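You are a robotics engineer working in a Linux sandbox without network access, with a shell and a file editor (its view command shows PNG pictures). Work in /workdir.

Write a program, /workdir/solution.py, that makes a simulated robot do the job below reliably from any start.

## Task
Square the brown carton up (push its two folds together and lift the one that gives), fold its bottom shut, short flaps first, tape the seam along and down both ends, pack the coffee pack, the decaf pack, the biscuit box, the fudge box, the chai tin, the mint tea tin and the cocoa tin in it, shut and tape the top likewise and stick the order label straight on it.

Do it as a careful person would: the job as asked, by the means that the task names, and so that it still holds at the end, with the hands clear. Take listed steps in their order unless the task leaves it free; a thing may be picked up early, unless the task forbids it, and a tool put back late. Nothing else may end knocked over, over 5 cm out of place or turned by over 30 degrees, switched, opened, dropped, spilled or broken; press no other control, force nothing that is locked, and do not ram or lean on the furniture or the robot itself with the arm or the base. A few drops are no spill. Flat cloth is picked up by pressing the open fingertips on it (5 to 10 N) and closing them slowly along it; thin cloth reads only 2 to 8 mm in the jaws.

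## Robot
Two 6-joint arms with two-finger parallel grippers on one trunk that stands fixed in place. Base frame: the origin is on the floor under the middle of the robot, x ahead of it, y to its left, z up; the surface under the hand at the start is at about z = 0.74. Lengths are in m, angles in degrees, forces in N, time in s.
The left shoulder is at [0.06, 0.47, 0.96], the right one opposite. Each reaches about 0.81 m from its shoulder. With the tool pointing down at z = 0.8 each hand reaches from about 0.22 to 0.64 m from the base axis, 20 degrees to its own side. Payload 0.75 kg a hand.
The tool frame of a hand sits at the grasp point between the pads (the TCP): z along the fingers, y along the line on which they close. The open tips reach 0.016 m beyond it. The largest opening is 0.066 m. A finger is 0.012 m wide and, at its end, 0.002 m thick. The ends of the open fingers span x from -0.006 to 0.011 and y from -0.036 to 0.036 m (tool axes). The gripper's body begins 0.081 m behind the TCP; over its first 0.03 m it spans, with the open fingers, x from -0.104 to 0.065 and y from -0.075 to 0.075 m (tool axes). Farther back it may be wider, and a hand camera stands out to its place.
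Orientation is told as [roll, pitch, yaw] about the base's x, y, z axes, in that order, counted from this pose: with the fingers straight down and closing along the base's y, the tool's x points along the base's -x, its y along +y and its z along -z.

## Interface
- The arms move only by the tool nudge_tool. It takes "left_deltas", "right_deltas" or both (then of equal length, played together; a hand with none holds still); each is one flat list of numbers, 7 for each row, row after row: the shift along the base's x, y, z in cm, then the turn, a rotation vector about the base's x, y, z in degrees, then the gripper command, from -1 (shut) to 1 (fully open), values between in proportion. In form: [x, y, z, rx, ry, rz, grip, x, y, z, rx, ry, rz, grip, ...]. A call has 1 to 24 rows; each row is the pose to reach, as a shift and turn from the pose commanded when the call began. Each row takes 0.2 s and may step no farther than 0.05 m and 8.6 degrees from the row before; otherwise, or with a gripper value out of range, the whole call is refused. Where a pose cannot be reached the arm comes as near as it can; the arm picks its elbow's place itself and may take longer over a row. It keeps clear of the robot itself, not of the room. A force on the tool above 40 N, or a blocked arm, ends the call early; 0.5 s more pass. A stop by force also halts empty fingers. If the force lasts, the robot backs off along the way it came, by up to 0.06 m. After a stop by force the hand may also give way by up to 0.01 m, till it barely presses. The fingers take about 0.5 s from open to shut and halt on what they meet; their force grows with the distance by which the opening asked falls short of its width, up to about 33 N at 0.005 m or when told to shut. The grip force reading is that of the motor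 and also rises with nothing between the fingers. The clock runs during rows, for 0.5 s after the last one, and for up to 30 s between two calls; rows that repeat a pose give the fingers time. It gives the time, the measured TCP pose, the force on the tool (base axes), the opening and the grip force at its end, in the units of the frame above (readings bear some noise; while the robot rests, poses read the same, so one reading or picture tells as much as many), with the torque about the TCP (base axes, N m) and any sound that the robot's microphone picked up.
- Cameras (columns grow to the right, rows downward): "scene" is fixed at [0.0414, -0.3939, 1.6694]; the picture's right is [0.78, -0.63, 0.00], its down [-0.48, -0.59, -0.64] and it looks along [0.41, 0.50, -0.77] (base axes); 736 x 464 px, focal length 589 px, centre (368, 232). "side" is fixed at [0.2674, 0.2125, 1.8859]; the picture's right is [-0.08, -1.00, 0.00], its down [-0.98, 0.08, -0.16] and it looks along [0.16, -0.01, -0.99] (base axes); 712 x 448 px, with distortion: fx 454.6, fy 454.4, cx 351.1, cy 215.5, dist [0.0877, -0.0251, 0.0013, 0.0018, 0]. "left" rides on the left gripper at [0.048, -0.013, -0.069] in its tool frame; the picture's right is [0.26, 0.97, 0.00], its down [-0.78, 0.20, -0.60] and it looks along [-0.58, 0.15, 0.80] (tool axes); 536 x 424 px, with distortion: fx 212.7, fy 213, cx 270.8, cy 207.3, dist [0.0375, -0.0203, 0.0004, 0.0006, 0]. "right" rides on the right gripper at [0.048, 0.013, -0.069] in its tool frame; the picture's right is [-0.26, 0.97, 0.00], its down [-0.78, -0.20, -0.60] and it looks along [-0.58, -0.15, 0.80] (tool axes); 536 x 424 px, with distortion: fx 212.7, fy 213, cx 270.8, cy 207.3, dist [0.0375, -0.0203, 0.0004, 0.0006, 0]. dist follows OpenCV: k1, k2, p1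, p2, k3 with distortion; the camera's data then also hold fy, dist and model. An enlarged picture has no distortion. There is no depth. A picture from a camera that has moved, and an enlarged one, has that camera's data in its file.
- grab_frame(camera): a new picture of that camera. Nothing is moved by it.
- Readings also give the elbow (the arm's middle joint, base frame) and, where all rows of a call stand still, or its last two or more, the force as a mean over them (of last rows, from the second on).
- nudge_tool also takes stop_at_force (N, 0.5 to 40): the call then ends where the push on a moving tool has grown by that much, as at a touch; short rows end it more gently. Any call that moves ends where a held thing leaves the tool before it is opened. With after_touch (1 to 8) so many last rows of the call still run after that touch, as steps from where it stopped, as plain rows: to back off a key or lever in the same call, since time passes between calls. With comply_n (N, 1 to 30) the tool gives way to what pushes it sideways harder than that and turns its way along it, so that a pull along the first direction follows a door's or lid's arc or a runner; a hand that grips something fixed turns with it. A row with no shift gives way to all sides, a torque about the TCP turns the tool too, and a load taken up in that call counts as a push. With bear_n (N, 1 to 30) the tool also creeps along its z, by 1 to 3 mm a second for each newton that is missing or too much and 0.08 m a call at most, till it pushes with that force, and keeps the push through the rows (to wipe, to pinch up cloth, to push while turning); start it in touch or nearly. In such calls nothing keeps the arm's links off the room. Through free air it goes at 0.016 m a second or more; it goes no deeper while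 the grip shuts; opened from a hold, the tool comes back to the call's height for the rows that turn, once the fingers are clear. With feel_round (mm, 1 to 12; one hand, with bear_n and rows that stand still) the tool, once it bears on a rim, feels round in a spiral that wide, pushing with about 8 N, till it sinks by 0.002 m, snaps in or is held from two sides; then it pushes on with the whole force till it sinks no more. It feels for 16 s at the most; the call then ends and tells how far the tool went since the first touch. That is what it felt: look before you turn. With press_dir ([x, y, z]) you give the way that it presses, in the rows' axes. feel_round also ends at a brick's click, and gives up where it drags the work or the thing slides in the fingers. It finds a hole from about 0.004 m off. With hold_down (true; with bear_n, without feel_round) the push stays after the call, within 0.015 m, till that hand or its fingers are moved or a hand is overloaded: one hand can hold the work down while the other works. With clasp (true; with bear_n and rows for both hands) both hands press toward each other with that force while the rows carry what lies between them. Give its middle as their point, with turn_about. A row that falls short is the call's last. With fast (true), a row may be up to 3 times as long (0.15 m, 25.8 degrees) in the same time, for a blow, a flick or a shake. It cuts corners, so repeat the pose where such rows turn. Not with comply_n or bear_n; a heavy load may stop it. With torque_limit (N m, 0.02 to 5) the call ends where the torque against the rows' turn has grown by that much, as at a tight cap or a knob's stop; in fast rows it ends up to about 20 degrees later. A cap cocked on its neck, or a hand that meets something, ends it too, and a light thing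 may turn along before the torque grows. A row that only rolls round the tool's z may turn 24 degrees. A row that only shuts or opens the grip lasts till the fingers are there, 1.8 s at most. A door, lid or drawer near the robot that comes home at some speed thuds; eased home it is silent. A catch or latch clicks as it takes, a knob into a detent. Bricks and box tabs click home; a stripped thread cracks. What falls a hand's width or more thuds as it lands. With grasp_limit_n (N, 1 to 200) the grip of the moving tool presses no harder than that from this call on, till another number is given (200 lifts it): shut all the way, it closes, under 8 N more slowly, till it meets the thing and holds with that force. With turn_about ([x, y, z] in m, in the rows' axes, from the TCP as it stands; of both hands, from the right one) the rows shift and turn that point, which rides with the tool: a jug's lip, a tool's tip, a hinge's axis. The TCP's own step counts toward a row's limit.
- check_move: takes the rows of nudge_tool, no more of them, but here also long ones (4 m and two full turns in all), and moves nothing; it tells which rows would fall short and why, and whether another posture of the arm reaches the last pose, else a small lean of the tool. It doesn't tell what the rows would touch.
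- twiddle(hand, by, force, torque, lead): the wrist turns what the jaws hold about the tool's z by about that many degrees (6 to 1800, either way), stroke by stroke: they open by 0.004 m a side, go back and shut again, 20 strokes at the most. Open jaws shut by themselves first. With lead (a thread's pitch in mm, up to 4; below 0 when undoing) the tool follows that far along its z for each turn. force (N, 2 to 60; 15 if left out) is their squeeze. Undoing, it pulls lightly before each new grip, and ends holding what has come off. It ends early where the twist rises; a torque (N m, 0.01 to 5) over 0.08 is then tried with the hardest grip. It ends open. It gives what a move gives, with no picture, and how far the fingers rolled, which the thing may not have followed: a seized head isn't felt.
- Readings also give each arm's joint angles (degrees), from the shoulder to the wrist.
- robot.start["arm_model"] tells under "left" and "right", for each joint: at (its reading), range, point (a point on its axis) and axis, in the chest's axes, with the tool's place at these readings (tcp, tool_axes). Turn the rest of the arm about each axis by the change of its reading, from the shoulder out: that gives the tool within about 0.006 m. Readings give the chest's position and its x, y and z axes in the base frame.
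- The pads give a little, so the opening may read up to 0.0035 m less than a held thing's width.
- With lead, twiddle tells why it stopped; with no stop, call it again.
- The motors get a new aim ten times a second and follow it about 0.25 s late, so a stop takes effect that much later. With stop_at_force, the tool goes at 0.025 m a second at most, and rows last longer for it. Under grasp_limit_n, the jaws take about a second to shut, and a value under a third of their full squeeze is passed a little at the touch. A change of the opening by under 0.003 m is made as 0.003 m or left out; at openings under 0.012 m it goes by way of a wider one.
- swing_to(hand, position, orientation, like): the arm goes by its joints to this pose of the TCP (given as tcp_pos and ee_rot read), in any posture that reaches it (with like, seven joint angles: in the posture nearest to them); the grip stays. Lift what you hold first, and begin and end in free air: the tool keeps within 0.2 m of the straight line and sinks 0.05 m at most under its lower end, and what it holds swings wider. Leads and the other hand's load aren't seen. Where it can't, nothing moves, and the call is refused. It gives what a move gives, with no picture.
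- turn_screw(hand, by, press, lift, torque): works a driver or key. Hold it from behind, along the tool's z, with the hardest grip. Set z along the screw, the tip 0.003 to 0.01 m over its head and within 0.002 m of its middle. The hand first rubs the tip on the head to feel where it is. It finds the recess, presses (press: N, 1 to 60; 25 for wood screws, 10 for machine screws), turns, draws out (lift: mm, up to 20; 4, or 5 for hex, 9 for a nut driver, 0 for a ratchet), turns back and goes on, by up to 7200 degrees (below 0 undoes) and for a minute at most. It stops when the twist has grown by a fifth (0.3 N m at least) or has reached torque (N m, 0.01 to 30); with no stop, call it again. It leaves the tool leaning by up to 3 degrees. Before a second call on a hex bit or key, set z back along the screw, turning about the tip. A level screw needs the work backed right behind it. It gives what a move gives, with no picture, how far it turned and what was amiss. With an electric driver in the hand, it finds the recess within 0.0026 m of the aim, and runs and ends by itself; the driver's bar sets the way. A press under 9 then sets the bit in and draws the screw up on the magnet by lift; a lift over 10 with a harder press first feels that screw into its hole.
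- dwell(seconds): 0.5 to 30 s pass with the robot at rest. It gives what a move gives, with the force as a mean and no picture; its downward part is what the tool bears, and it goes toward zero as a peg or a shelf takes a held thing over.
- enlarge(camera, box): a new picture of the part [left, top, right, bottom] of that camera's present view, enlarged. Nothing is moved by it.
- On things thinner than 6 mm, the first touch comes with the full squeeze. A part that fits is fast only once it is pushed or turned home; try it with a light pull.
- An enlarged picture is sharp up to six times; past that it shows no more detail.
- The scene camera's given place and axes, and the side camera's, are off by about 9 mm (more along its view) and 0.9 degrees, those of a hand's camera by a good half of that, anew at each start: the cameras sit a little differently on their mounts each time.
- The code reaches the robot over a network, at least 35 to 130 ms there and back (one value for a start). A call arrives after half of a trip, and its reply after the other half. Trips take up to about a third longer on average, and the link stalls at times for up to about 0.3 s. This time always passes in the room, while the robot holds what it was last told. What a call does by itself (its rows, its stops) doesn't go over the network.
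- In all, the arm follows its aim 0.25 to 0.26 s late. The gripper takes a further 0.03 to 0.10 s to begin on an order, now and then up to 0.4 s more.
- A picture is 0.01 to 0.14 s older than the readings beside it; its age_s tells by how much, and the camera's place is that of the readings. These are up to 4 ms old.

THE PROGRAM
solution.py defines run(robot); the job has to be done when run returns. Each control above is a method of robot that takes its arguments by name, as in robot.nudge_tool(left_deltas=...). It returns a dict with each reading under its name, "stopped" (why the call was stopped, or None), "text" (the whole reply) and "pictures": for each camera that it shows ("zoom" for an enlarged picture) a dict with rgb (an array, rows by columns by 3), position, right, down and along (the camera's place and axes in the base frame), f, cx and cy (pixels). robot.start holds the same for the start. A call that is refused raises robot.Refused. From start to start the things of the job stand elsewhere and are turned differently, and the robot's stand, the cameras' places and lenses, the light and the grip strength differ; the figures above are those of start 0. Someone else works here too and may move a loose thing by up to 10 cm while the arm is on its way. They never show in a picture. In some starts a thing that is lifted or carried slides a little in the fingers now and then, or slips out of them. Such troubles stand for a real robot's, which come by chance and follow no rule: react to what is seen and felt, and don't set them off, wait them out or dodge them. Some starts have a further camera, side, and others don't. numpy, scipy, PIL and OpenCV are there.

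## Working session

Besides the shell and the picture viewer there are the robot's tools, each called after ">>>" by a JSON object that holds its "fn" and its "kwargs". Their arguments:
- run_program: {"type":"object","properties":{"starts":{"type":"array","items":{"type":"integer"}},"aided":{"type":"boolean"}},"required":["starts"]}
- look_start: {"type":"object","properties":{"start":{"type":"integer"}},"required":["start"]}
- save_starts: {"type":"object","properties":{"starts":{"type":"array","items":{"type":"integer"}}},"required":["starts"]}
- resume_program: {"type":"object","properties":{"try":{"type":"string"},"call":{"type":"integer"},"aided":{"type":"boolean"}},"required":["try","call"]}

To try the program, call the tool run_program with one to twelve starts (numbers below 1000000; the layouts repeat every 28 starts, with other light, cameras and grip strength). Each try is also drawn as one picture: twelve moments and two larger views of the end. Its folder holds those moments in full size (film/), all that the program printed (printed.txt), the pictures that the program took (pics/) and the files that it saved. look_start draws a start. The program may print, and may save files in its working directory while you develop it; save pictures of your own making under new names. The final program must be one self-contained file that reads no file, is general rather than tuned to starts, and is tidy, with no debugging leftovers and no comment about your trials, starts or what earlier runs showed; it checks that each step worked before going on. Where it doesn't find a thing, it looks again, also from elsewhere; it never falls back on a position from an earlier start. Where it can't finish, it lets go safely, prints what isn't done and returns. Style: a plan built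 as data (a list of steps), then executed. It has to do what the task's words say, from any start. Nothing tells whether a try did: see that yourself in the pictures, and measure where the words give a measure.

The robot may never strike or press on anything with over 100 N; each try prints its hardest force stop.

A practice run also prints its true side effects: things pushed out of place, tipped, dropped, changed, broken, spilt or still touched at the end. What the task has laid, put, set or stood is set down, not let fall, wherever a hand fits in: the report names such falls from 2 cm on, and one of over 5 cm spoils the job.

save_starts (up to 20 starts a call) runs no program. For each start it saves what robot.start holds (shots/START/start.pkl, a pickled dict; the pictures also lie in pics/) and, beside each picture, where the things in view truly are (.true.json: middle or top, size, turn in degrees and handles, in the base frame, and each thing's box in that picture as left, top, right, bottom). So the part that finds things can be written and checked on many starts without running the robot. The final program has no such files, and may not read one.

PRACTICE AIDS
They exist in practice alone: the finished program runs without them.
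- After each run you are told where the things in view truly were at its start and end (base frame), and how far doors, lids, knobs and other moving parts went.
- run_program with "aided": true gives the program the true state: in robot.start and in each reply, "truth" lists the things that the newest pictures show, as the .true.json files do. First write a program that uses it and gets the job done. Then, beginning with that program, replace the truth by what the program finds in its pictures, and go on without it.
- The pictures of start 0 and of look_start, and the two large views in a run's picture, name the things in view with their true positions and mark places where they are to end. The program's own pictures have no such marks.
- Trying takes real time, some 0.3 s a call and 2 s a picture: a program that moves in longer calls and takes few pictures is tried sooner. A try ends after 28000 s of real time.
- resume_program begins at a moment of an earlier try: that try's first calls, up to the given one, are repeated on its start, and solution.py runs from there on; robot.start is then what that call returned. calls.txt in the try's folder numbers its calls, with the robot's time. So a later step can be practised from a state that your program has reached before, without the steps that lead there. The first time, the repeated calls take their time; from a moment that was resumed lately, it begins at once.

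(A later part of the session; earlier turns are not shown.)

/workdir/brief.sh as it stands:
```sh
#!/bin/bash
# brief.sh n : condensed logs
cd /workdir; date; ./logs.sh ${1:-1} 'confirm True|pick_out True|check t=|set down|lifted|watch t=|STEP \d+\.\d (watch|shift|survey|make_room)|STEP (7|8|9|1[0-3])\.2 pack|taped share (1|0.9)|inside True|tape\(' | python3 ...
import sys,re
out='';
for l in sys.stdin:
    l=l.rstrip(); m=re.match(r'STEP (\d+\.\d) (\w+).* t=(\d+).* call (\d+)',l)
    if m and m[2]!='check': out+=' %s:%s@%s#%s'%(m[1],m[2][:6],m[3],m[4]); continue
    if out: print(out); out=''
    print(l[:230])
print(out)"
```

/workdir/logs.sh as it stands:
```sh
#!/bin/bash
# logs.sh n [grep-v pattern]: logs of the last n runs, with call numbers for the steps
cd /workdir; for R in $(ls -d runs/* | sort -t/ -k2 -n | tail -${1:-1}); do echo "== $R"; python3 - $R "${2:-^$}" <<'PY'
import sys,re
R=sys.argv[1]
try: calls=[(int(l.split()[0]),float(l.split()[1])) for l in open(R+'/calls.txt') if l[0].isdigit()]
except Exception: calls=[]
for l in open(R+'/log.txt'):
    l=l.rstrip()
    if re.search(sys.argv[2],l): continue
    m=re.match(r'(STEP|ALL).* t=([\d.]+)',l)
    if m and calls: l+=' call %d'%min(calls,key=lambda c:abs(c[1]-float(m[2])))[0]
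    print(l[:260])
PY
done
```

```bash
cd /workdir; ./brief.sh 152
```

```text
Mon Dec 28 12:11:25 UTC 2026
== runs/024_start6
42.3
== runs/024_start8
40.1
== runs/025_start10
11.402020253553339 27.572990221667844
pre t=7.8 | l s(0,-4,3) p(314,88,782) e(0,1,-1) r0.5 F(-1,4,3) o66.0 | r s(2,0,-5) p(416,-178,783) e(0,1,1) r0.4 F(-2,-1,3) o66.0
in t=9.0 | l s(0,-4,3) p(332,88,782) e(0,0,0) r0.3 F(-2,4,3) o66.0
pin t=10.3 | l s(0,-4,3) p(339,79,781) e(-1,-9,17) r2.2 F(-9,10,27) o64.0
    box ([0.459, 0.106, 0.742], -90.0, 0) backB=0.0 backW=178.0 frontB=-0.0 leftB=-0.0 leftW=2.0 rightB=-0.0
  >> t=12.2 stopped in row 4 (right hand): the force on the tool passed its limit at 44 N (the readings are from after the stop); the commanded pose is now the measured one
hook t=12.2 | l s(0,-4,3) p(340,79,781) e(0,0,0) r0.0 F(-1,0,5) o65.6 | r s(2,0,-5) p(419,-175,779) e(0,0,0) r0.0 F(1,0,2) o66.0
    box ([0.46, 0.105, 0.742], -90.0, 0) backB=0.0 backW=178.0 frontB=-0.0 leftB=-0.0 leftW=2.0 rightB=-0.0
lift t=13.6 | l s(0,-4,3) p(343,80,782) e(3,2,0) r0.6 F(0,1,3) o65.6 | r s(2,0,-5) p(423,-169,781) e(7,-11,-7) r1.4 F(-2,-5,-1) o66.0
    box ([0.462, 0.108, 0.742], -90.0, 0) backB=0.0 backW=176.9 frontB=-0.0 leftB=-0.0 leftW=3.1 rightB=-0.0
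lift t=15.0 | l s(0,-4,3) p(343,81,782) e(3,2,0) r0.4 F(-1,1,1) o65.6 | r s(2,0,-5) p(421,-168,789) e(5,-10,-11) r1.4 F(5,-1,-7) o66.0
    box ([0.462, 0.108, 0.742], -90.0, 0) backB=0.0 backW=173.8 frontB=-0.0 leftB=-0.0 leftW=6.2 rightB=-0.0
lift t=16.2 | l s(0,-4,3) p(343,81,782) e(3,2,0) r0.5 F(0,1,2) o65.6 | r s(2,0,-5) p(419,-163,803) e(3,-9,-13) r1.7 F(2,-3,-6) o66.0
    box ([0.462, 0.109, 0.742], -90.0, 0) backB=0.0 backW=168.6 frontB=-0.0 leftB=-0.0 leftW=11.4 rightB=0.0
down t=18.8 | l s(0,-4,3) p(343,81,782) e(3,3,0) r0.6 F(0,0,1) o65.6 | r s(2,0,-5) p(420,-162,779) e(4,-3,1) r0.6 F(-13,-13,22) o65.2
    box ([0.462, 0.11, 0.742], -90.0, 0) backB=0.0 backW=175.9 frontB=-0.0 leftB=-0.0 leftW=4.1 rightB=0.0
== runs/026_start10
pre t=7.3 | l s(1,-4,4) p(314,88,782) e(0,0,-1) r0.3 F(-2,4,3) o66.0 | r s(4,1,-5) p(420,-179,781) e(0,0,1) r0.4 F(-3,-2,3) o66.0
pin t=9.1 | l s(1,-4,4) p(336,84,781) e(-1,-4,5) r0.9 F(-5,7,11) o65.2
    box ([0.454, 0.112, 0.742], -90.0, 0) backB=0.0 backW=178.0 frontB=-0.0 leftB=-0.0 leftW=2.0
hook t=10.5 | l s(1,-4,4) p(337,84,781) e(1,-4,5) r0.8 F(-4,5,9) o65.6 | r s(4,1,-5) p(426,-168,779) e(5,-9,-1) r0.9 F(-6,-8,7) o66.0
    box ([0.456, 0.113, 0.742], -89.0, 0) backB=0.0 backW=177.6 frontB=-0.0 leftB=-0.0 leftW=2.4
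lift t=12.1 | l s(1,-4,4) p(338,84,782) e(1,-4,5) r0.8 F(-4,6,10) o65.6 | r s(4,1,-5) p(424,-163,798) e(3,-8,-6) r1.2 F(6,0,-7) o66.0
    box ([0.456, 0.114, 0.742], -89.0, 0) backB=0.0 backW=170.9 frontB=-0.0 leftB=-0.0 leftW=9.1 rightT=-0.0
off t=14.3 | l s(1,-4,4) p(339,84,781) e(2,-3,5) r0.8 F(-2,5,9) o65.6 | r s(4,1,-5) p(419,-182,779) e(-2,0,-2) r0.6 F(5,4,-5) o66.0
    box ([0.457, 0.114, 0.742], -89.0, 0) backB=0.0 backW=178.0 frontB=-0.0 leftB=-0.0 leftW=2.0
lift t=16.7 | l s(1,-4,4) p(339,84,781) e(3,-3,5) r0.7 F(-3,4,10) o65.2 | r s(4,1,-5) p(423,-163,797) e(3,-8,-7) r1.2 F(4,0,-7) o66.0
    box ([0.458, 0.115, 0.742], -88.0, 0) backB=0.0 backW=171.8 frontB=-0.0 leftB=-0.0 leftW=8.2 rightT=-0.0
slid t=19.8 | l s(1,-4,4) p(341,165,781) e(1,-2,4) r0.6 F(-4,4,10) o65.6 | r s(4,1,-5) p(419,-158,799) e(-2,-3,-6) r1.0 F(4,2,-5) o66.0
    box ([0.461, 0.13, 0.742], -91.0, 0) backB=0.0 backW=178.0 frontB=-0.0 leftB=-0.0 leftW=2.0
lift t=21.2 | l s(1,-4,4) p(341,165,780) e(1,-2,4) r0.6 F(-3,4,9) o65.6 | r s(4,1,-5) p(422,-150,823) e(1,-2,-4) r0.7 F(1,-1,-5) o66.0
    box ([0.461, 0.13, 0.742], -91.0, 0) backB=0.0 backT=0.1 backW=178.0 frontB=-0.0 leftB=-0.0 leftW=2.0
lift t=22.8 | l s(1,-4,4) p(341,165,780) e(1,-2,4) r0.6 F(-3,4,10) o65.6 | r s(4,1,-5) p(421,-137,850) e(0,-1,-4) r0.6 F(1,1,-5) o66.0
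    box ([0.461, 0.13, 0.742], -91.0, 0) backB=0.0 backT=0.1 backW=178.0 frontB=-0.0 leftB=-0.0 leftW=2.0
  >> t=25.2 left hand out of reach, approached as far as the arm can: row 8 (row 8: the arm would meet the robot's body; short by 0.01 m and 0.0 degrees)
unpin t=25.2 | l s(1,-4,4) p(299,168,783) e(0,0,0) r0.0 F(1,-4,-5) o66.0 | r s(4,1,-5) p(422,-137,851) e(0,0,0) r0.0 F(1,0,-5) o66.0
    box ([0.46, 0.131, 0.742], -91.0, 0) backB=0.0 backT=0.1 backW=178.0 frontB=-0.0 leftB=-0.0 leftW=2.0
off t=28.5 | l s(1,-4,4) p(299,169,784) e(0,0,0) r0.1 F(1,-3,-5) o66.0 | r s(4,1,-5) p(424,-180,783) e(3,2,1) r1.4 F(4,2,-6) o66.0
    box ([0.46, 0.131, 0.742], -91.0, 0) backB=0.0 backW=178.0 frontB=-0.0 leftB=-0.0 leftW=2.0
    box ([0.46, 0.131, 0.742], -91.0, 0) backB=0.0 backW=178.0 frontB=-0.0 leftB=-0.0 leftW=2.0
== runs/027_start10
[24, 21, 19, 17, 15, 15, 15, 15, 15]
  >> t=5.0 left hand out of reach, approached as far as the arm can: row 6 (row 6: the arm would meet the robot's body; short by 0.02 m and 4.0 degrees)
  >> t=5.7 left hand out of reach, approached as far as the arm can: row 1 (row 1: the arm would meet the robot's body; short by 0.006 m and 0.0 degrees)
pre t=5.7 | l s(0,0,0) p(300,98,812) e(0,0,0) r0.0 F(-1,0,3) o0.0 | r s(0,0,0) p(364,-59,877) e(0,0,0) r0.0 F(7,4,-3) o66.0
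  >> t=8.7 left hand out of reach, approached as far as the arm can: row 12 (row 12: the arm would meet the robot's body; short by 0.006 m and 0.0 degrees) / the left wrist leant on something, up to 12 N
pin t=8.7 | l s(0,0,0) p(303,85,773) e(0,0,0) r0.0 F(-2,6,5) o0.0
    box ([0.45, 0.115, 0.742], -90.0, 0) backB=0.0 backT=0.0 backW=178.0 frontB=0.0 leftB=0.0 leftW=2.0
  >> t=12.2 the left wrist leant on something, up to 8 N
  >> t=15.3 the left wrist leant on something, up to 8 N
hook t=15.3 | l s(0,0,0) p(303,84,773) e(0,-1,0) r0.1 F(-2,4,5) o0.0 | r s(0,0,0) p(419,-159,790) e(-2,0,9) r1.4 F(1,0,2) o66.0
    box ([0.45, 0.115, 0.744], -90.0, 1) backB=0.0 backT=0.0 backW=178.0 frontB=0.0 leftB=0.0 leftW=2.0
  >> t=16.9 the left wrist leant on something, up to 9 N
lift t=16.9 | l s(0,0,0) p(303,83,773) e(0,-1,0) r0.1 F(0,4,4) o0.0 | r s(0,0,0) p(419,-157,812) e(-2,-3,5) r1.0 F(4,3,-4) o66.0
    box ([0.45, 0.115, 0.742], -90.0, 0) backB=0.0 backT=0.0 backW=178.0 frontB=0.0 leftB=0.0 leftW=2.0
  >> t=19.4 the left wrist leant on something, up to 9 N
40 t=19.4 | l s(0,0,0) p(303,83,773) e(0,-1,0) r0.2 F(-1,3,5) o0.0 | r s(0,0,0) p(422,-125,883) e(1,-1,5) r0.8 F(2,0,-4) o66.0
    box ([0.45, 0.115, 0.742], -90.0, 0) backB=0.0 backT=0.0 backW=178.0 frontB=0.0 leftB=0.0 leftW=2.0
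  >> t=23.0 the left wrist leant on something, up to 10 N
90 t=23.0 | l s(0,0,0) p(303,83,773) e(0,-2,0) r0.2 F(0,2,4) o0.0 | r s(0,0,0) p(424,-3,935) e(3,-1,5) r1.4 F(-5,-5,1) o66.0
    box ([0.45, 0.115, 0.742], -90.0, 0) backB=0.0 backT=0.0 backW=178.0 frontB=0.0 leftB=0.0 leftW=2.0
  >> t=25.5 the left wrist leant on something, up to 10 N
50 t=25.5 | l s(0,0,0) p(303,83,773) e(0,-2,0) r0.2 F(-1,3,4) o0.0 | r s(0,0,0) p(422,-99,894) e(1,-1,3) r1.0 F(4,3,-2) o66.0
    box ([0.45, 0.115, 0.742], -90.0, 0) backB=0.0 backT=0.0 backW=178.0 frontB=0.0 leftB=0.0 leftW=2.0
  >> t=28.9 the left wrist leant on something, up to 10 N
120 t=28.9 | l s(0,0,0) p(303,83,773) e(0,-2,0) r0.2 F(-1,2,4) o0.0 | r s(0,0,0) p(423,72,914) e(2,-1,2) r1.5 F(-6,-6,1) o66.0
    box ([0.45, 0.115, 0.742], -90.0, 0) backB=0.0 backW=178.0 frontB=0.0 frontT=0.0 leftB=0.0 leftW=2.0
  >> t=31.5 the left wrist leant on something, up to 11 N
70 t=31.5 | l s(0,0,0) p(303,83,773) e(0,-2,0) r0.2 F(-1,2,4) o0.0 | r s(0,0,0) p(423,-53,921) e(2,0,2) r1.2 F(6,6,-3) o66.0
    box ([0.45, 0.115, 0.742], -90.0, 0) backB=0.0 backT=0.0 backW=178.0 frontB=0.0 leftB=0.0 leftW=2.0
    box ([0.45, 0.115, 0.742], -90.0, 0) backB=0.0 backT=0.0 backW=178.0 frontB=0.0 leftB=0.0 leftW=2.0
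== runs/028_start6
[37, 36, 36, 34, 32, 29, 25, 22, 19]
4.626626172474076
pre t=8.6 | l s(2,-5,8) p(340,-67,761) e(0,1,-1) r0.3 F(-2,10,3) o0.0 | r s(4,-1,-2) p(470,-328,780) e(0,0,0) r0.2 F(-6,1,4) o65.9
pin t=11.0 | l s(2,-5,8) p(362,-70,754) e(-2,-2,4) r0.5 F(-4,8,6) o0.0
    box ([0.511, -0.036, 0.742], -92.0, 0) backB=0.0 backW=178.0 frontB=-0.0 leftB=0.2 leftW=2.0
hook t=13.0 | l s(2,-5,8) p(363,-70,754) e(0,-2,4) r0.5 F(-4,8,5) o0.0 | r s(4,-1,-2) p(474,-316,780) e(3,-7,-1) r0.6 F(-2,-2,1) o65.9
    box ([0.513, -0.033, 0.742], -92.0, 0) backB=0.0 backW=177.4 frontB=-0.0 leftB=0.2 leftW=2.6
lift t=14.8 | l s(2,-5,8) p(364,-69,754) e(1,-2,4) r0.5 F(-3,7,5) o0.0 | r s(4,-1,-2) p(471,-310,803) e(0,-5,-4) r0.6 F(6,-1,-7) o65.9
    box ([0.512, -0.031, 0.742], -92.0, 0) backB=0.0 backW=169.4 frontB=-0.0 leftB=0.1 rightB=-0.0 rightT=-0.0
40 t=17.6 | l s(2,-5,8) p(365,-69,754) e(2,-2,4) r0.6 F(-2,6,6) o0.0 | r s(4,-1,-2) p(472,-279,874) e(2,-5,-4) r0.4 F(0,-2,-6) o65.9
    box ([0.512, -0.029, 0.742], -92.0, 0) backB=0.0 backW=144.0 frontB=-0.0 leftB=0.1 rightB=-0.0 rightT=-0.0
90 t=21.4 | l s(2,-5,8) p(366,-69,754) e(3,-2,4) r0.6 F(-2,5,5) o0.0 | r s(4,-1,-2) p(475,-160,925) e(5,-8,-4) r0.9 F(-5,-5,1) o65.9
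    box ([0.509, 0.007, 0.742], -90.0, 0) backB=0.0 backW=108.8 frontB=-0.0 rightB=-0.0 rightT=-0.0 rightW=71.2
50 t=24.1 | l s(2,-5,8) p(366,-69,754) e(3,-2,4) r0.6 F(-2,5,5) o0.0 | r s(4,-1,-2) p(472,-249,891) e(1,-1,0) r0.3 F(0,1,2) o65.9
    box ([0.509, 0.007, 0.742], -90.0, 0) backB=0.0 backW=164.1 frontB=-0.0 leftB=0.1 rightB=-0.0 rightW=15.9
120 t=27.7 | l s(2,-5,8) p(366,-69,754) e(3,-2,4) r0.6 F(-1,5,5) o0.0 | r s(4,-1,-2) p(471,-79,907) e(1,-2,-6) r0.9 F(-5,-4,2) o65.9
    box ([0.509, 0.007, 0.742], -90.0, 0) backB=0.0 backW=164.1 frontB=-0.0 leftB=0.1 leftW=15.9 rightB=-0.0
70 t=30.5 | l s(2,-5,8) p(366,-69,754) e(3,-2,4) r0.6 F(-2,3,5) o0.0 | r s(4,-1,-2) p(473,-205,916) e(2,-2,-3) r0.4 F(7,4,-3) o65.9
    box ([0.509, 0.007, 0.742], -90.0, 0) backB=0.0 backW=164.1 frontB=-0.0 leftB=0.1 rightB=-0.0 rightW=15.9
    box ([0.509, 0.007, 0.742], -90.0, 0) backB=0.0 backW=164.1 frontB=-0.0 leftB=0.1 rightB=-0.0 rightW=15.9
== runs/029_start6
[37, 36, 36, 34, 32, 29, 25, 22, 19]
4.626626172474076
pre t=10.4 | l s(1,-5,7) p(340,-67,762) e(0,1,0) r0.1 F(-1,9,3) o0.0 | r s(5,0,-1) p(469,-329,780) e(-2,0,0) r0.2 F(5,0,-6) o65.9
pin t=13.4 | l s(1,-5,7) p(359,-75,761) e(-4,-12,20) r2.2 F(-4,-2,17) o0.0
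    box ([0.51, -0.041, 0.742], -89.0, 0) backB=0.0 backW=178.0 frontB=-0.0 leftB=0.5 leftW=2.0
lift t=16.1 | l s(1,-5,7) p(360,-76,761) e(-3,-12,20) r2.5 F(-5,1,19) o0.0 | r s(5,0,-1) p(475,-320,802) e(4,-16,-5) r1.5 F(6,-5,-9) o65.9
    box ([0.507, -0.037, 0.78], -88.0, 15) backB=-0.0 backW=178.0 frontB=-1.7 leftB=2.1 leftW=2.0
90 t=20.0 | l s(1,-5,7) p(358,-71,750) e(-5,-8,9) r1.5 F(-2,-1,10) o0.0 | r s(5,0,-1) p(471,-153,928) e(0,-1,-2) r0.7 F(-5,-3,1) o65.9
    box ([0.514, -0.016, 0.742], -90.0, 0) backB=-0.3 backT=-0.3 backW=178.0 frontB=0.0 leftB=0.1 leftW=2.0
120 t=22.6 | l s(1,-5,7) p(358,-71,750) e(-5,-8,9) r1.5 F(-2,-2,11) o0.0 | r s(5,0,-1) p(473,-84,901) e(2,-2,-3) r0.4 F(-4,-3,2) o65.9
    box ([0.514, -0.016, 0.742], -90.0, 0) backB=-0.3 backW=178.0 frontB=0.0 frontT=0.8 leftB=0.1 leftW=2.0
100 t=25.0 | l s(1,-5,7) p(358,-71,750) e(-5,-8,9) r1.6 F(-2,-1,11) o0.0 | r s(5,0,-1) p(474,-130,914) e(3,-1,-5) r0.4 F(7,3,-3) o65.9
    box ([0.514, -0.016, 0.742], -90.0, 0) backB=-0.3 backW=178.0 frontB=0.0 leftB=0.1 leftW=2.0 rightW=2.0
80 t=27.0 | l s(1,-5,7) p(358,-71,750) e(-5,-8,9) r1.6 F(-2,0,11) o0.0 | r s(5,0,-1) p(473,-178,914) e(3,-1,-3) r0.3 F(6,3,-4) o65.9
    box ([0.514, -0.016, 0.742], -90.0, 0) backB=-0.3 backW=178.0 frontB=0.0 leftB=0.1 leftW=2.0 rightW=2.0
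60 t=29.0 | l s(1,-5,7) p(358,-71,750) e(-5,-8,9) r1.6 F(-2,0,11) o0.0 | r s(5,0,-1) p(472,-223,897) e(1,-1,-1) r0.3 F(2,0,2) o65.9
    box ([0.514, -0.016, 0.742], -90.0, 0) backB=-0.3 backW=178.0 frontB=0.0 leftB=0.1 leftW=2.0 rightW=2.0
140 t=33.0 | l s(1,-5,7) p(358,-71,750) e(-5,-8,9) r1.6 F(-2,-1,9) o0.0 | r s(5,0,-1) p(471,-44,871) e(0,-1,-4) r0.5 F(-4,-5,3) o65.9
    box ([0.514, -0.016, 0.742], -90.0, 0) backB=-0.3 backW=178.0 frontB=0.0 frontT=0.8 leftB=0.1 leftW=2.0
120 t=35.0 | l s(1,-5,7) p(358,-71,750) e(-5,-8,9) r1.6 F(-3,0,10) o0.0 | r s(5,0,-1) p(473,-84,897) e(3,-2,-7) r0.9 F(6,5,-5) o65.9
    box ([0.514, -0.016, 0.742], -90.0, 0) backB=-0.3 backW=178.0 frontB=0.0 leftB=0.1 leftW=2.0 rightW=2.0
100 t=37.0 | l s(1,-5,7) p(358,-71,750) e(-5,-8,9) r1.6 F(-2,0,10) o0.0 | r s(5,0,-1) p(473,-130,914) e(2,-1,-5) r0.4 F(7,4,-2) o65.9
    box ([0.514, -0.016, 0.742], -90.0, 0) backB=-0.3 backW=178.0 frontB=0.0 leftB=0.1 leftW=2.0 rightW=2.0
80 t=39.0 | l s(1,-5,7) p(358,-71,750) e(-5,-8,9) r1.6 F(-3,0,11) o0.0 | r s(5,0,-1) p(473,-178,914) e(2,-1,-3) r0.3 F(6,3,-3) o65.9
    box ([0.514, -0.016, 0.742], -90.0, 0) backB=-0.3 backW=178.0 frontB=0.0 leftB=0.1 leftW=2.0 rightW=2.0
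60 t=41.0 | l s(1,-5,7) p(358,-71,750) e(-5,-8,9) r1.6 F(-2,0,10) o0.0 | r s(5,0,-1) p(472,-222,898) e(1,0,0) r0.3 F(1,0,3) o65.9
    box ([0.514, -0.016, 0.742], -90.0, 0) backB=-0.3 backW=178.0 frontB=0.0 leftB=0.1 leftW=2.0 rightW=2.0
    box ([0.514, -0.016, 0.742], -90.0, 0) backB=-0.3 backW=178.0 frontB=0.0 leftB=0.1 leftW=2.0 rightW=2.0
== runs/030_start6
[37, 36, 36, 34, 32, 29, 25, 22, 19]
4.626626172474076
pre t=9.4 | l s(3,-6,8) p(339,-67,759) e(-1,0,0) r0.5 F(-3,8,3) o0.0 | r s(5,0,-2) p(470,-329,779) e(-1,0,-1) r0.5 F(-4,1,2) o65.9
in t=10.7 | l s(3,-6,8) p(357,-68,760) e(-1,0,0) r0.4 F(-3,8,3) o0.0
pin t=13.0 | l s(3,-6,8) p(363,-68,754) e(1,-1,-1) r0.2 F(-1,0,6) o0.0
    box ([0.514, -0.036, 0.742], -93.0, 0) backB=0.0 backW=178.0 frontB=-0.0 leftB=0.1 leftW=2.0
lift t=15.7 | l s(3,-6,8) p(363,-68,754) e(1,-1,-1) r0.2 F(-2,2,6) o0.0 | r s(5,0,-2) p(473,-313,805) e(3,-9,-3) r1.2 F(6,-2,-7) o65.9
    box ([0.514, -0.035, 0.742], -93.0, 0) backB=0.0 backW=168.9 frontB=-0.0 leftB=0.1 rightB=-0.0 rightT=-0.0
90 t=19.7 | l s(3,-6,8) p(364,-68,754) e(2,0,-1) r0.2 F(0,0,7) o0.0 | r s(5,0,-2) p(476,-160,926) e(5,-7,-4) r1.2 F(-4,-5,1) o65.9
    box ([0.515, -0.034, 0.742], -93.0, 0) backB=0.0 backW=94.1 frontB=0.0 rightB=-0.0 rightT=-0.0 rightW=86.0
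120 t=22.3 | l s(3,-6,8) p(364,-68,754) e(2,0,-1) r0.2 F(-1,-1,7) o0.0 | r s(5,0,-2) p(476,-88,900) e(5,-6,-4) r1.1 F(-5,-5,2) o65.9
    box ([0.515, -0.034, 0.742], -93.0, 0) backB=0.0 backW=62.9 frontB=-0.0 rightB=-0.0 rightT=-0.0 rightW=117.1
100 t=24.6 | l s(3,-6,8) p(364,-68,754) e(2,0,-1) r0.3 F(0,0,7) o0.0 | r s(5,0,-2) p(475,-131,914) e(4,-3,-5) r0.8 F(6,4,-4) o65.9
    box ([0.515, -0.034, 0.742], -93.0, 0) backB=0.0 backW=82.4 frontB=-0.0 rightB=-0.0 rightT=-0.0 rightW=97.6
80 t=26.7 | l s(3,-6,8) p(364,-68,754) e(2,0,-1) r0.3 F(-1,1,8) o0.0 | r s(5,0,-2) p(474,-179,912) e(3,-2,-4) r0.5 F(8,2,-3) o65.9
    box ([0.515, -0.034, 0.742], -93.0, 0) backB=0.0 backW=102.4 frontB=-0.0 rightB=-0.0 rightT=-0.0 rightW=77.6
60 t=28.7 | l s(3,-6,8) p(364,-68,754) e(2,0,-1) r0.3 F(0,0,6) o0.0 | r s(5,0,-2) p(474,-223,897) e(3,-1,-1) r0.6 F(2,0,3) o65.9
    box ([0.515, -0.034, 0.742], -93.0, 0) backB=0.0 backW=121.6 frontB=-0.0 leftB=0.1 rightB=-0.0 rightW=58.4
140 t=32.9 | l s(3,-6,8) p(367,-66,754) e(5,1,-1) r0.3 F(0,1,7) o0.0 | r s(5,0,-2) p(479,-50,876) e(9,-7,1) r1.1 F(-6,-9,9) o65.8
< truncated lines 149-3120 >
...47_start4
resume (np.float64(0.0), (2, 0))
 2.0:square@121#69
   t=126.4 l tip(402,50,821) e(0,0,1) F(-6,7,3) box(400,-170,747) x(0,100,0) phi2
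   t=130.6 l tip(403,50,743) e(1,-1,2) F(-3,4,7) r tip(404,-354,750) e(0,-1,3) F(-6,-4,13) box(400,-170,747) x(0,100,0) phi2
   t=134.5 l tip(403,49,743) e(1,6,0) F(-11,14,12) r tip(404,-342,758) e(0,-2,-1) F(-2,-1,-6) box(400,-169,747) x(0,100,0) phi2
   t=136.3 l tip(403,47,743) e(1,5,0) F(-12,20,11) r tip(403,-337,758) e(-1,3,-1) F(0,-2,-7) box(400,-164,747) x(1,100,0) phi2
   t=138.4 l tip(405,45,743) e(3,2,0) F(-5,19,7) r tip(402,-338,761) e(-2,2,-4) F(-3,-16,1) box(400,-165,748) x(2,100,0) phi3
   t=140.5 l tip(406,44,743) e(4,2,0) F(-5,24,5) r tip(401,-336,779) e(-3,1,-3) F(-2,-19,0) box(401,-165,757) x(2,100,0) phi9
   t=142.6 l tip(407,45,742) e(4,3,0) F(-2,16,8) r tip(403,-327,821) e(-1,0,0) F(-5,-16,6) box(401,-159,777) x(2,100,0) phi23
   t=144.2 l tip(407,46,742) e(5,3,-1) F(-6,18,6) r tip(403,-318,841) e(-1,0,0) F(-3,-12,5) box(402,-155,786) x(1,100,0) phi30
   t=146.3 l tip(406,46,743) e(4,3,0) F(7,1,5) r tip(407,-298,874) e(3,-2,-1) F(-4,-10,5) box(404,-144,801) x(1,100,0) phi43
   t=148.4 l tip(406,46,743) e(4,3,0) F(5,3,5) r tip(407,-271,901) e(2,0,2) F(0,-6,4) box(403,-131,814) x(1,100,1) phi56
   t=150.4 l tip(404,42,748) e(2,5,-8) F(7,-1,-6) r tip(406,-233,925) e(2,0,3) F(-6,-7,9) box(402,-113,828) x(0,100,3) phi74
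   t=152.5 l tip(400,37,775) e(-2,-2,-6) F(5,-2,-3) r tip(406,-187,936) e(3,4,3) F(-2,-1,9) box(400,-90,847) x(-1,99,16) phi98
   t=154.5 l tip(401,51,800) e(-1,-1,-5) F(5,-2,-5) r tip(405,-145,932) e(1,2,0) F(0,1,5) box(401,-69,832) x(0,100,5) phi107
   t=156.6 l tip(404,160,853) e(2,-3,2) F(3,1,-3) box(401,-69,826) x(0,100,0) phi104
   t=158.0 l tip(403,188,869) e(1,-4,3) F(3,0,-3) box(401,-68,826) x(0,100,0) phi104
   t=160.1 r tip(399,-106,914) e(-4,4,-6) F(0,1,3) box(396,-55,816) x(1,100,0) phi121
   t=162.3 r tip(399,-72,888) e(-4,0,-8) F(-3,-4,6) box(397,-37,803) x(1,100,0) phi135
   t=163.7 r tip(405,-60,888) e(2,1,0) F(-5,-5,11) box(403,-26,803) x(2,100,0) phi135
   t=174.4 r tip(403,-105,908) e(0,0,-10) F(3,3,1) box(400,-58,814) x(2,100,0) phi124
   t=176.4 r tip(405,-159,930) e(2,3,-3) F(2,1,6) box(401,-88,825) x(1,100,0) phi107
   t=178.1 r tip(406,-187,935) e(2,4,3) F(3,1,4) box(401,-103,828) x(1,100,0) phi97
 3.0:stop@181#164
== runs/148_start4
box(400,-69,826) x(1,100,0) phi103 [('left', '(390,50,790)', '(7,-2,-6)'), ('right', '(401,-179,901)', '(-5,-5,2)')]
== runs/149_start4
box(401,-28,825) x(2,100,0) phi73 [('left', '(395,189,855)', '(6,-2,-4)'), ('right', '(399,-176,900)', '(-4,-4,1)')]
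== runs/150_start4
resume (np.float64(0.0), (2, 0))
 2.0:square@121#69
   t=126.5 l tip(402,50,821) e(0,0,0) F(-5,6,1) box(400,-170,747) x(0,100,0) phi2
   t=130.1 l tip(405,48,743) e(3,-2,2) F(-2,1,3) r tip(405,-354,750) e(0,-1,4) F(-6,-3,11) box(400,-170,747) x(0,100,0) phi2
   t=134.4 l tip(405,48,743) e(3,5,0) F(-10,13,10) r tip(404,-343,758) e(0,-3,-1) F(-2,0,-5) box(400,-170,747) x(0,100,0) phi2
   t=135.8 l tip(405,46,743) e(3,3,0) F(-8,16,8) r tip(403,-339,758) e(-1,2,-1) F(-1,-3,-6) box(400,-166,747) x(0,100,0) phi2
   t=137.4 l tip(406,44,743) e(4,2,0) F(-4,20,6) r tip(402,-339,763) e(-2,1,-2) F(-3,-14,0) box(401,-166,749) x(0,100,0) phi4
   t=139.0 l tip(406,44,743) e(4,1,0) F(-3,24,5) r tip(401,-337,781) e(-3,1,-1) F(-3,-22,1) box(400,-165,758) x(1,100,0) phi10
   t=140.7 l tip(407,44,742) e(5,2,0) F(-2,16,7) r tip(402,-326,824) e(-2,1,2) F(-2,-14,5) box(401,-160,778) x(1,100,0) phi24
   t=141.8 l tip(407,45,742) e(5,2,0) F(-2,15,3) r tip(403,-319,841) e(-1,0,-1) F(-3,-11,5) box(402,-156,786) x(0,100,0) phi30
   t=143.8 l tip(407,44,743) e(4,2,1) F(5,3,3) r tip(404,-291,887) e(0,2,3) F(-3,-6,6) box(402,-137,810) x(0,100,1) phi51
   t=145.8 l tip(406,44,744) e(4,4,-5) F(8,-1,-5) r tip(405,-264,907) e(1,-1,2) F(-4,-5,6) box(402,-117,824) x(0,100,1) phi68
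   t=147.5 l tip(401,38,765) e(-1,2,-7) F(5,1,-2) r tip(404,-222,919) e(0,4,3) F(-2,-2,5) box(400,-98,841) x(-2,99,11) phi90
   t=149.1 l tip(404,45,788) e(1,0,-6) F(6,0,-4) r tip(403,-184,920) e(0,3,2) F(-3,0,9) box(401,-79,828) x(-1,100,0) phi97
   t=150.3 l tip(401,51,800) e(-1,-1,-5) F(5,-1,-5) r tip(403,-164,916) e(0,3,0) F(-1,2,6) box(400,-69,830) x(-1,100,4) phi106
   t=151.9 l tip(404,162,854) e(3,0,4) F(3,0,-4) box(400,-69,826) x(-1,100,0) phi104
   t=152.8 l tip(403,192,870) e(2,0,4) F(3,0,-2) box(400,-69,826) x(-1,100,0) phi104
   t=154.4 r tip(398,-127,897) e(-5,2,-6) F(-1,1,5) box(396,-57,816) x(-1,100,0) phi121
   t=156.2 r tip(399,-92,872) e(-4,-1,-7) F(-3,-2,6) box(398,-38,804) x(0,100,0) phi135
   t=157.2 r tip(403,-83,872) e(0,-2,0) F(-3,-2,12) box(404,-29,804) x(1,100,0) phi135
   t=167.4 r tip(401,-127,893) e(-2,-2,-9) F(2,1,0) box(399,-61,814) x(1,100,0) phi124
   t=169.0 r tip(405,-183,915) e(1,0,-2) F(4,1,5) box(400,-91,825) x(1,100,0) phi106
   t=170.2 r tip(405,-211,920) e(1,1,3) F(2,0,4) box(400,-106,828) x(1,100,0) phi96
 3.0:stop@173#123
== runs/151_start4
resume (np.float64(0.1), (2, 0))
 2.0:square@172#103
   t=177.3 l tip(379,239,821) e(1,1,1) F(-5,3,-1) box(396,34,791) x(-9,100,0) phi34
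   t=180.1 l tip(379,235,743) e(0,5,1) F(-10,10,12) r tip(414,-126,848) e(0,-3,-3) F(-6,-4,-1) box(397,34,791) x(-9,100,0) phi34
   t=181.7 l tip(379,227,743) e(0,-4,1) F(-4,8,2) r tip(401,-110,849) e(-13,13,-2) F(-3,-8,1) box(394,36,800) x(-8,100,0) phi42
   t=182.7 l tip(379,227,743) e(0,-4,1) F(-2,8,1) r tip(401,-110,849) e(-13,13,-1) F(-3,-8,3) box(394,36,800) x(-8,100,0) phi42
   t=184.3 l tip(379,225,743) e(0,-5,1) F(4,2,-2) r tip(403,-95,879) e(-8,8,-4) F(-2,-4,9) box(394,47,815) x(-9,100,-3) phi51
   t=185.9 l tip(383,231,746) e(4,4,-3) F(2,7,-4) r tip(414,-78,901) e(5,-4,-2) F(-4,-10,6) box(402,61,828) x(-11,99,-7) phi55
   t=187.5 l tip(381,222,770) e(1,-2,-2) F(4,0,-3) r tip(405,-35,915) e(-1,2,0) F(-1,-2,3) box(395,89,844) x(-10,99,13) phi93
   t=189.1 l tip(381,230,794) e(2,-3,-1) F(1,2,1) r tip(400,2,912) e(-1,0,-4) F(-1,-3,3) box(393,109,835) x(-10,99,6) phi102
   t=190.2 l tip(380,237,805) e(2,-3,0) F(2,1,2) r tip(398,21,908) e(-1,0,-7) F(1,0,3) box(392,119,833) x(-10,99,6) phi110
   t=191.8 l tip(370,346,853) e(3,-4,2) F(-2,1,-3) box(392,118,825) x(-10,99,0) phi107
   t=192.9 l tip(367,376,866) e(3,-3,1) F(-3,2,-3) box(392,118,825) x(-10,99,0) phi107
   t=194.5 r tip(390,59,886) e(-6,0,-17) F(-2,-2,-2) box(387,135,814) x(-10,100,0) phi124
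   t=196.1 r tip(391,94,866) e(-1,-3,-14) F(-3,-6,3) box(388,159,804) x(-12,99,0) phi135
   t=197.1 r tip(394,106,866) e(3,-2,-6) F(-3,-6,7) box(390,171,804) x(-12,99,0) phi135
   t=207.3 r tip(391,61,884) e(-4,-2,-18) F(4,5,4) box(390,143,814) x(-12,99,0) phi123
   t=208.9 r tip(400,7,907) e(-1,0,-10) F(3,2,4) box(393,115,826) x(-12,99,0) phi103
   t=210.1 r tip(405,-23,911) e(1,-1,-6) F(4,4,-1) box(396,101,828) x(-12,99,0) phi93
 3.0:stop@213#145
== runs/152_start10
 2.0:square@29#22
   FAILED t=69.8 | l p(466,256,838) e(2,2,-3) r0.7 F(0,0,-3) o7.2 | r p(447,-157,853) e(3,1,0) r0.3 F(0,1,-4) o66.0
    est (445,29,747) y-0 sh2 U(0,0,0,0) | err(1,44,-1) -5.1 up(10,1,0) phi2
square the carton up: the fold doesn't give
   recovered t=78
STEP 2.1 check false t=77.6 call 48
 2.0:square@77#48
   FAILED t=97.4 | l p(426,209,838) e(4,1,-3) r0.7 F(0,0,-4) o7.2 | r p(457,-203,853) e(2,0,0) r0.3 F(0,1,-5) o66.0
    est (439,-17,746) y5 sh-1 U(0,0,0,0) | err(-7,31,-2) -4.6 up(10,2,0) phi2
square the carton up: the fold doesn't give
   recovered t=106
STEP 2.1 check false t=105.7 call 71
 2.0:square@105#71 3.0:stand_@145#95 4.1:fold_s@168#107 5.1:fold_l@208#131 5.2:take_g@226#142 5.3:tape@239#155
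   FAILED t=265.8 | l p(341,-16,945) e(-2,4,3) r0.8 F(1,-1,16) o65.6 | r p(544,-85,1100) e(-1,-3,11) r0.9 F(-11,-6,-9) o21.6
    est (403,-44,877) y-16 sh93 U(86,89,90,88) | err(4,0,1) 2.3 up(0,0,-10) phi89 bB=90 fB=90 rB=96
shut and tape the bottom: the tape doesn't take on the far end
   recovered t=293
STEP 5.5 check false t=294.5 call 199
 5.1:fold_l@294#199
   confirm False m0.94 (-5,10,6) est (397,-45,877) y-24 sh93 U(80,69,89,60) | err(4,-11,1) -5.3 up(0,0,-10) phi89 bB=54 fB=54 lB=94 rB=92
   confirm False m0.94 (-5,10,6) est (396,-45,877) y-23 sh93 U(79,66,87,59) | err(3,-11,1) -4.8 up(0,0,-10) phi89 bB=54 fB=54 lB=94 rB=92
   confirm False m0.93 (-5,12,6) est (396,-46,877) y-23 sh93 U(80,65,85,60) | err(4,-12,1) -4.6 up(0,0,-10) phi89 bB=54 fB=54 lB=94 rB=92
   confirm False m0.94 (-7,12,4) est (397,-46,877) y-23 sh93 U(80,66,85,60) | err(4,-12,1) -4.9 up(0,0,-10) phi89 bB=54 fB=54 lB=94 rB=92
   confirm False m0.94 (-5,10,4) est (396,-46,877) y-23 sh93 U(80,66,85,60) | err(3,-12,1) -4.7 up(0,0,-10) phi89 bB=54 fB=54 lB=94 rB=92
   FAILED t=323.9 | l p(383,215,1071) e(2,0,2) r1.0 F(6,-1,0) o65.6 | r p(371,-265,1124) e(2,-1,5) r0.6 F(2,2,-1) o65.6
    est (396,-45,877) y-23 sh93 U(80,66,85,57) | err(3,-11,1) -4.3 up(0,0,-10) phi89 bB=54 fB=54 lB=94 rB=92
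quit: the carton doesn't stay put
== runs/152_start11
   spare place cocoa tin (590,400,90)
   turn fudge box (680,132,79)
   FAILED t=76.5 | l p(593,441,868) e(3,0,-1) r0.4 F(2,1,-3) o66.1 | r p(451,-428,1089) e(1,1,9) r1.8 F(3,1,0) o66.1
    est (449,-173,747) y0 sh2 U(0,0,0,0) | err(-1,-3,0) 0.0 up(10,0,0) phi2
make room for the carton: there is no way to reach the fudge box
   recovered t=86
STEP 1.1 check false t=86.5 call 49
   turn fudge box (680,132,79)
   FAILED t=86.5 | l p(448,88,1074) e(2,-6,4) r0.7 F(9,-5,2) o66.1 | r p(450,-430,1079) e(0,-1,-1) r0.6 F(7,-2,1) o66.1
    est (449,-174,744) y0 sh-1 U(0,0,0,0) | err(-1,-4,-3) 0.3 up(10,0,0) phi2
make room for the carton: there is no way to reach the fudge box
   recovered t=96
STEP 1.1 check false t=95.7 call 58
   turn fudge box (680,132,79)
   FAILED t=95.7 | l p(445,95,1066) e(-1,1,-4) r0.6 F(11,-7,3) o66.1 | r p(448,-430,1082) e(-3,0,2) r0.5 F(8,-1,3) o66.1
    est (449,-174,744) y0 sh-1 U(0,0,0,0) | err(-1,-4,-3) 0.3 up(10,0,0) phi2
make room for the carton: there is no way to reach the fudge box
   recovered t=105
STEP 1.1 check false t=104.9 call 67
   turn fudge box (680,132,79)
   FAILED t=104.9 | l p(444,93,1069) e(-2,-1,-2) r0.4 F(7,-4,2) o66.1 | r p(449,-431,1079) e(-1,-1,-1) r0.4 F(8,-3,3) o66.1
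    est (449,-174,744) y0 sh-1 U(0,0,0,0) | err(-1,-4,-3) 0.3 up(10,0,0) phi2
quit: there is no way to reach the fudge box
== runs/152_start12
 2.0:square@30#22 3.0:stand_@90#45 4.1:fold_s@116#58 5.1:fold_l@156#81 5.2:take_g@174#93 5.3:tape@190#104
  >> t=241.6 heard: snap
 5.4:put_gu@247#144 6.0:turn_o@279#159
   taped share 0.00
   spare place coffee pack (315,175,30)
  >> t=412.6 heard: thud
   turn fudge box (580,40,75)
   turned t=469 (526,70,78)
 14.2:fold_s@628#390 15.0:trap_s@653#403 16.1:fold_l@698#432 16.2:take_g@720#444 16.3:tape@738#455
  >> t=752.5 heard: rip, snap, rip
  >> t=789.3 heard: snap
 16.4:put_gu@794#495
  >> t=814.6 right hand out of reach, approached as far as the arm can: row 1 (row 1: the arm would meet the robot's body; short by 0.036 m and 1.0 degrees)
   FAILED t=814.6 | l p(426,76,942) e(0,0,0) r0.0 F(3,-1,-1) o65.9 | r p(342,-508,767) e(0,0,0) r0.0 F(-3,0,-6) o65.9
    est (394,-53,793) y-21 sh87 U(90,90,88,88) | err(-1,-4,1) -0.9 up(0,0,10) phi88 bT=90 fB=90 fT=90 lT=90 rT=90
shut and tape the top: a pose was out of reach
  >> t=820.1 right hand out of reach, approached as far as the arm can: row 1 (row 1: the arm would meet the robot's body; short by 0.015 m and 0.0 degrees)
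shut and tape the top: a pose was out of reach
  >> t=825.2 right hand out of reach, approached as far as the arm can: row 1 (row 1: the arm would meet the robot's body; short by 0.015 m and 0.0 degrees)
shut and tape the top: a pose was out of reach
  >> t=830.2 right hand out of reach, approached as far as the arm can: row 1 (row 1: the arm would meet the robot's body; short by 0.018 m and 0.0 degrees)
shut and tape the top: a pose was out of reach
NOT DONE shut and tape the top
  >> t=834.7 right hand out of reach, approached as far as the arm can: row 1 (row 1: the arm would meet the robot's body; short by 0.017 m and 0.0 degrees)
Traceback (most recent call last):
  File "solution.py", line 2209, in run
    if i>=first[0] and not do_stage(job,name,[own(j,s) for j,s in enumerate(steps)],own(len(steps),check,True)): print('NOT DONE',name); job.let_go(); break
                                                                                                                                         ~~~~~~~~~~^^
  File "solution.py", line 1948, in let_go
    rig.move(arm, *way, speed=0.1)
    ~~~~~~~~^^^^^^^^^^^^^^^^^^^^^^
  File "solution.py", line 868, in move
    self.follow({arm: poses}, grips={} if grip is None else {arm: grip}, loads={} if load is None else {arm: load}, **options)
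    ~~~~~~~~~~~^^^^^^^^^^^^^^^^^^^^^^^^^^^^^^^^^^^^^^^^^^^^^^^^^^^^^^^^^^^^^^^^^^^^^^^^^^^^^^^^^^^^^^^^^^^^^^^^^^^^^^^^^^^^^^^
  File "solution.py", line 2081, in g
    r=f(self,*a,**k)
  File "solution.py", line 865, in follow
    self.play(rows, **options)
    ~~~~~~~~~^^^^^^^^^^^^^^^^^
  File "solution.py", line 2170, in _play2
    if not n or not touching or not D.get('trace_on',lambda:True)(): return _play(self,rows,touching,**o)
                                                                            ~~~~~^^^^^^^^^^^^^^^^^^^^^^^^
  File "solution.py", line 841, in play
    self.take(self.robot.nudge_tool(**args))
    ~~~~~~~~~^^^^^^^^^^^^^^^^^^^^^^^^^^^^^^^
  File "solution.py", line 2121, in _take2
    _take(self, reply)
    ~~~~~^^^^^^^^^^^^^
  File "solution.py", line 812, in take
    raise Failed(stopped)
<run_path>.Failed: a pose was out of reach

== runs/152_start13
 2.0:square@31#22 3.0:stand_@89#43 4.1:fold_s@112#54 5.1:fold_l@153#78 5.2:take_g@170#89 5.3:tape@187#100
  >> t=238.2 heard: snap
 5.4:put_gu@243#140 6.0:turn_o@275#155
   taped share 0.00
   spare place fudge box (565,275,0)
 14.2:fold_s@597#366 15.0:trap_s@622#380 16.1:fold_l@667#408 16.2:take_g@690#421 16.3:tape@707#432
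  >> t=758.1 heard: snap
 16.4:put_gu@763#472 17.0:take_l@799#489 17.1:stick_@817#502
   labelled True label at(6,-45,1) yaw -0.9 tilt 0 est (395,-55,793) y-22 sh88 U(88,90,89,88) | err(-4,1,1) -0.9 up(0,0,10) phi88 bT=90 fT=90 lT=90 rT=90
ALL DONE t=849 real 887 call 523
== runs/152_start9
 2.0:square@30#22 3.0:stand_@88#43 4.1:fold_s@111#54 5.1:fold_l@152#78 5.2:take_g@169#89 5.3:tape@186#100
  >> t=237.9 heard: snap
 5.4:put_gu@243#141 6.0:turn_o@274#156
   taped share 0.00
   pick_out False q0.00 bisc(90,18,0)
   confirm False q0.00 bisc(90,18,0)
   pick_out False q0.00 bisc(90,18,0)
   pick_out False q0.00 bisc(90,18,0)
   pick_out False q0.00 bisc(90,18,0)
 14.2:fold_s@599#372 15.0:trap_s@625#386 16.1:fold_l@669#414 16.2:take_g@692#428 16.3:tape@710#440
  >> t=762.4 heard: snap
 16.4:put_gu@767#481 17.0:take_l@800#497 17.1:stick_@816#507
   labelled True label at(-5,-49,1) yaw 0.4 tilt 0 est (393,-53,793) y-22 sh87 U(89,89,88,92) | err(2,2,1) -0.8 up(0,0,10) phi89 bT=90 fT=90 lT=90 rT=90
ALL DONE t=861 real 912 call 528
```

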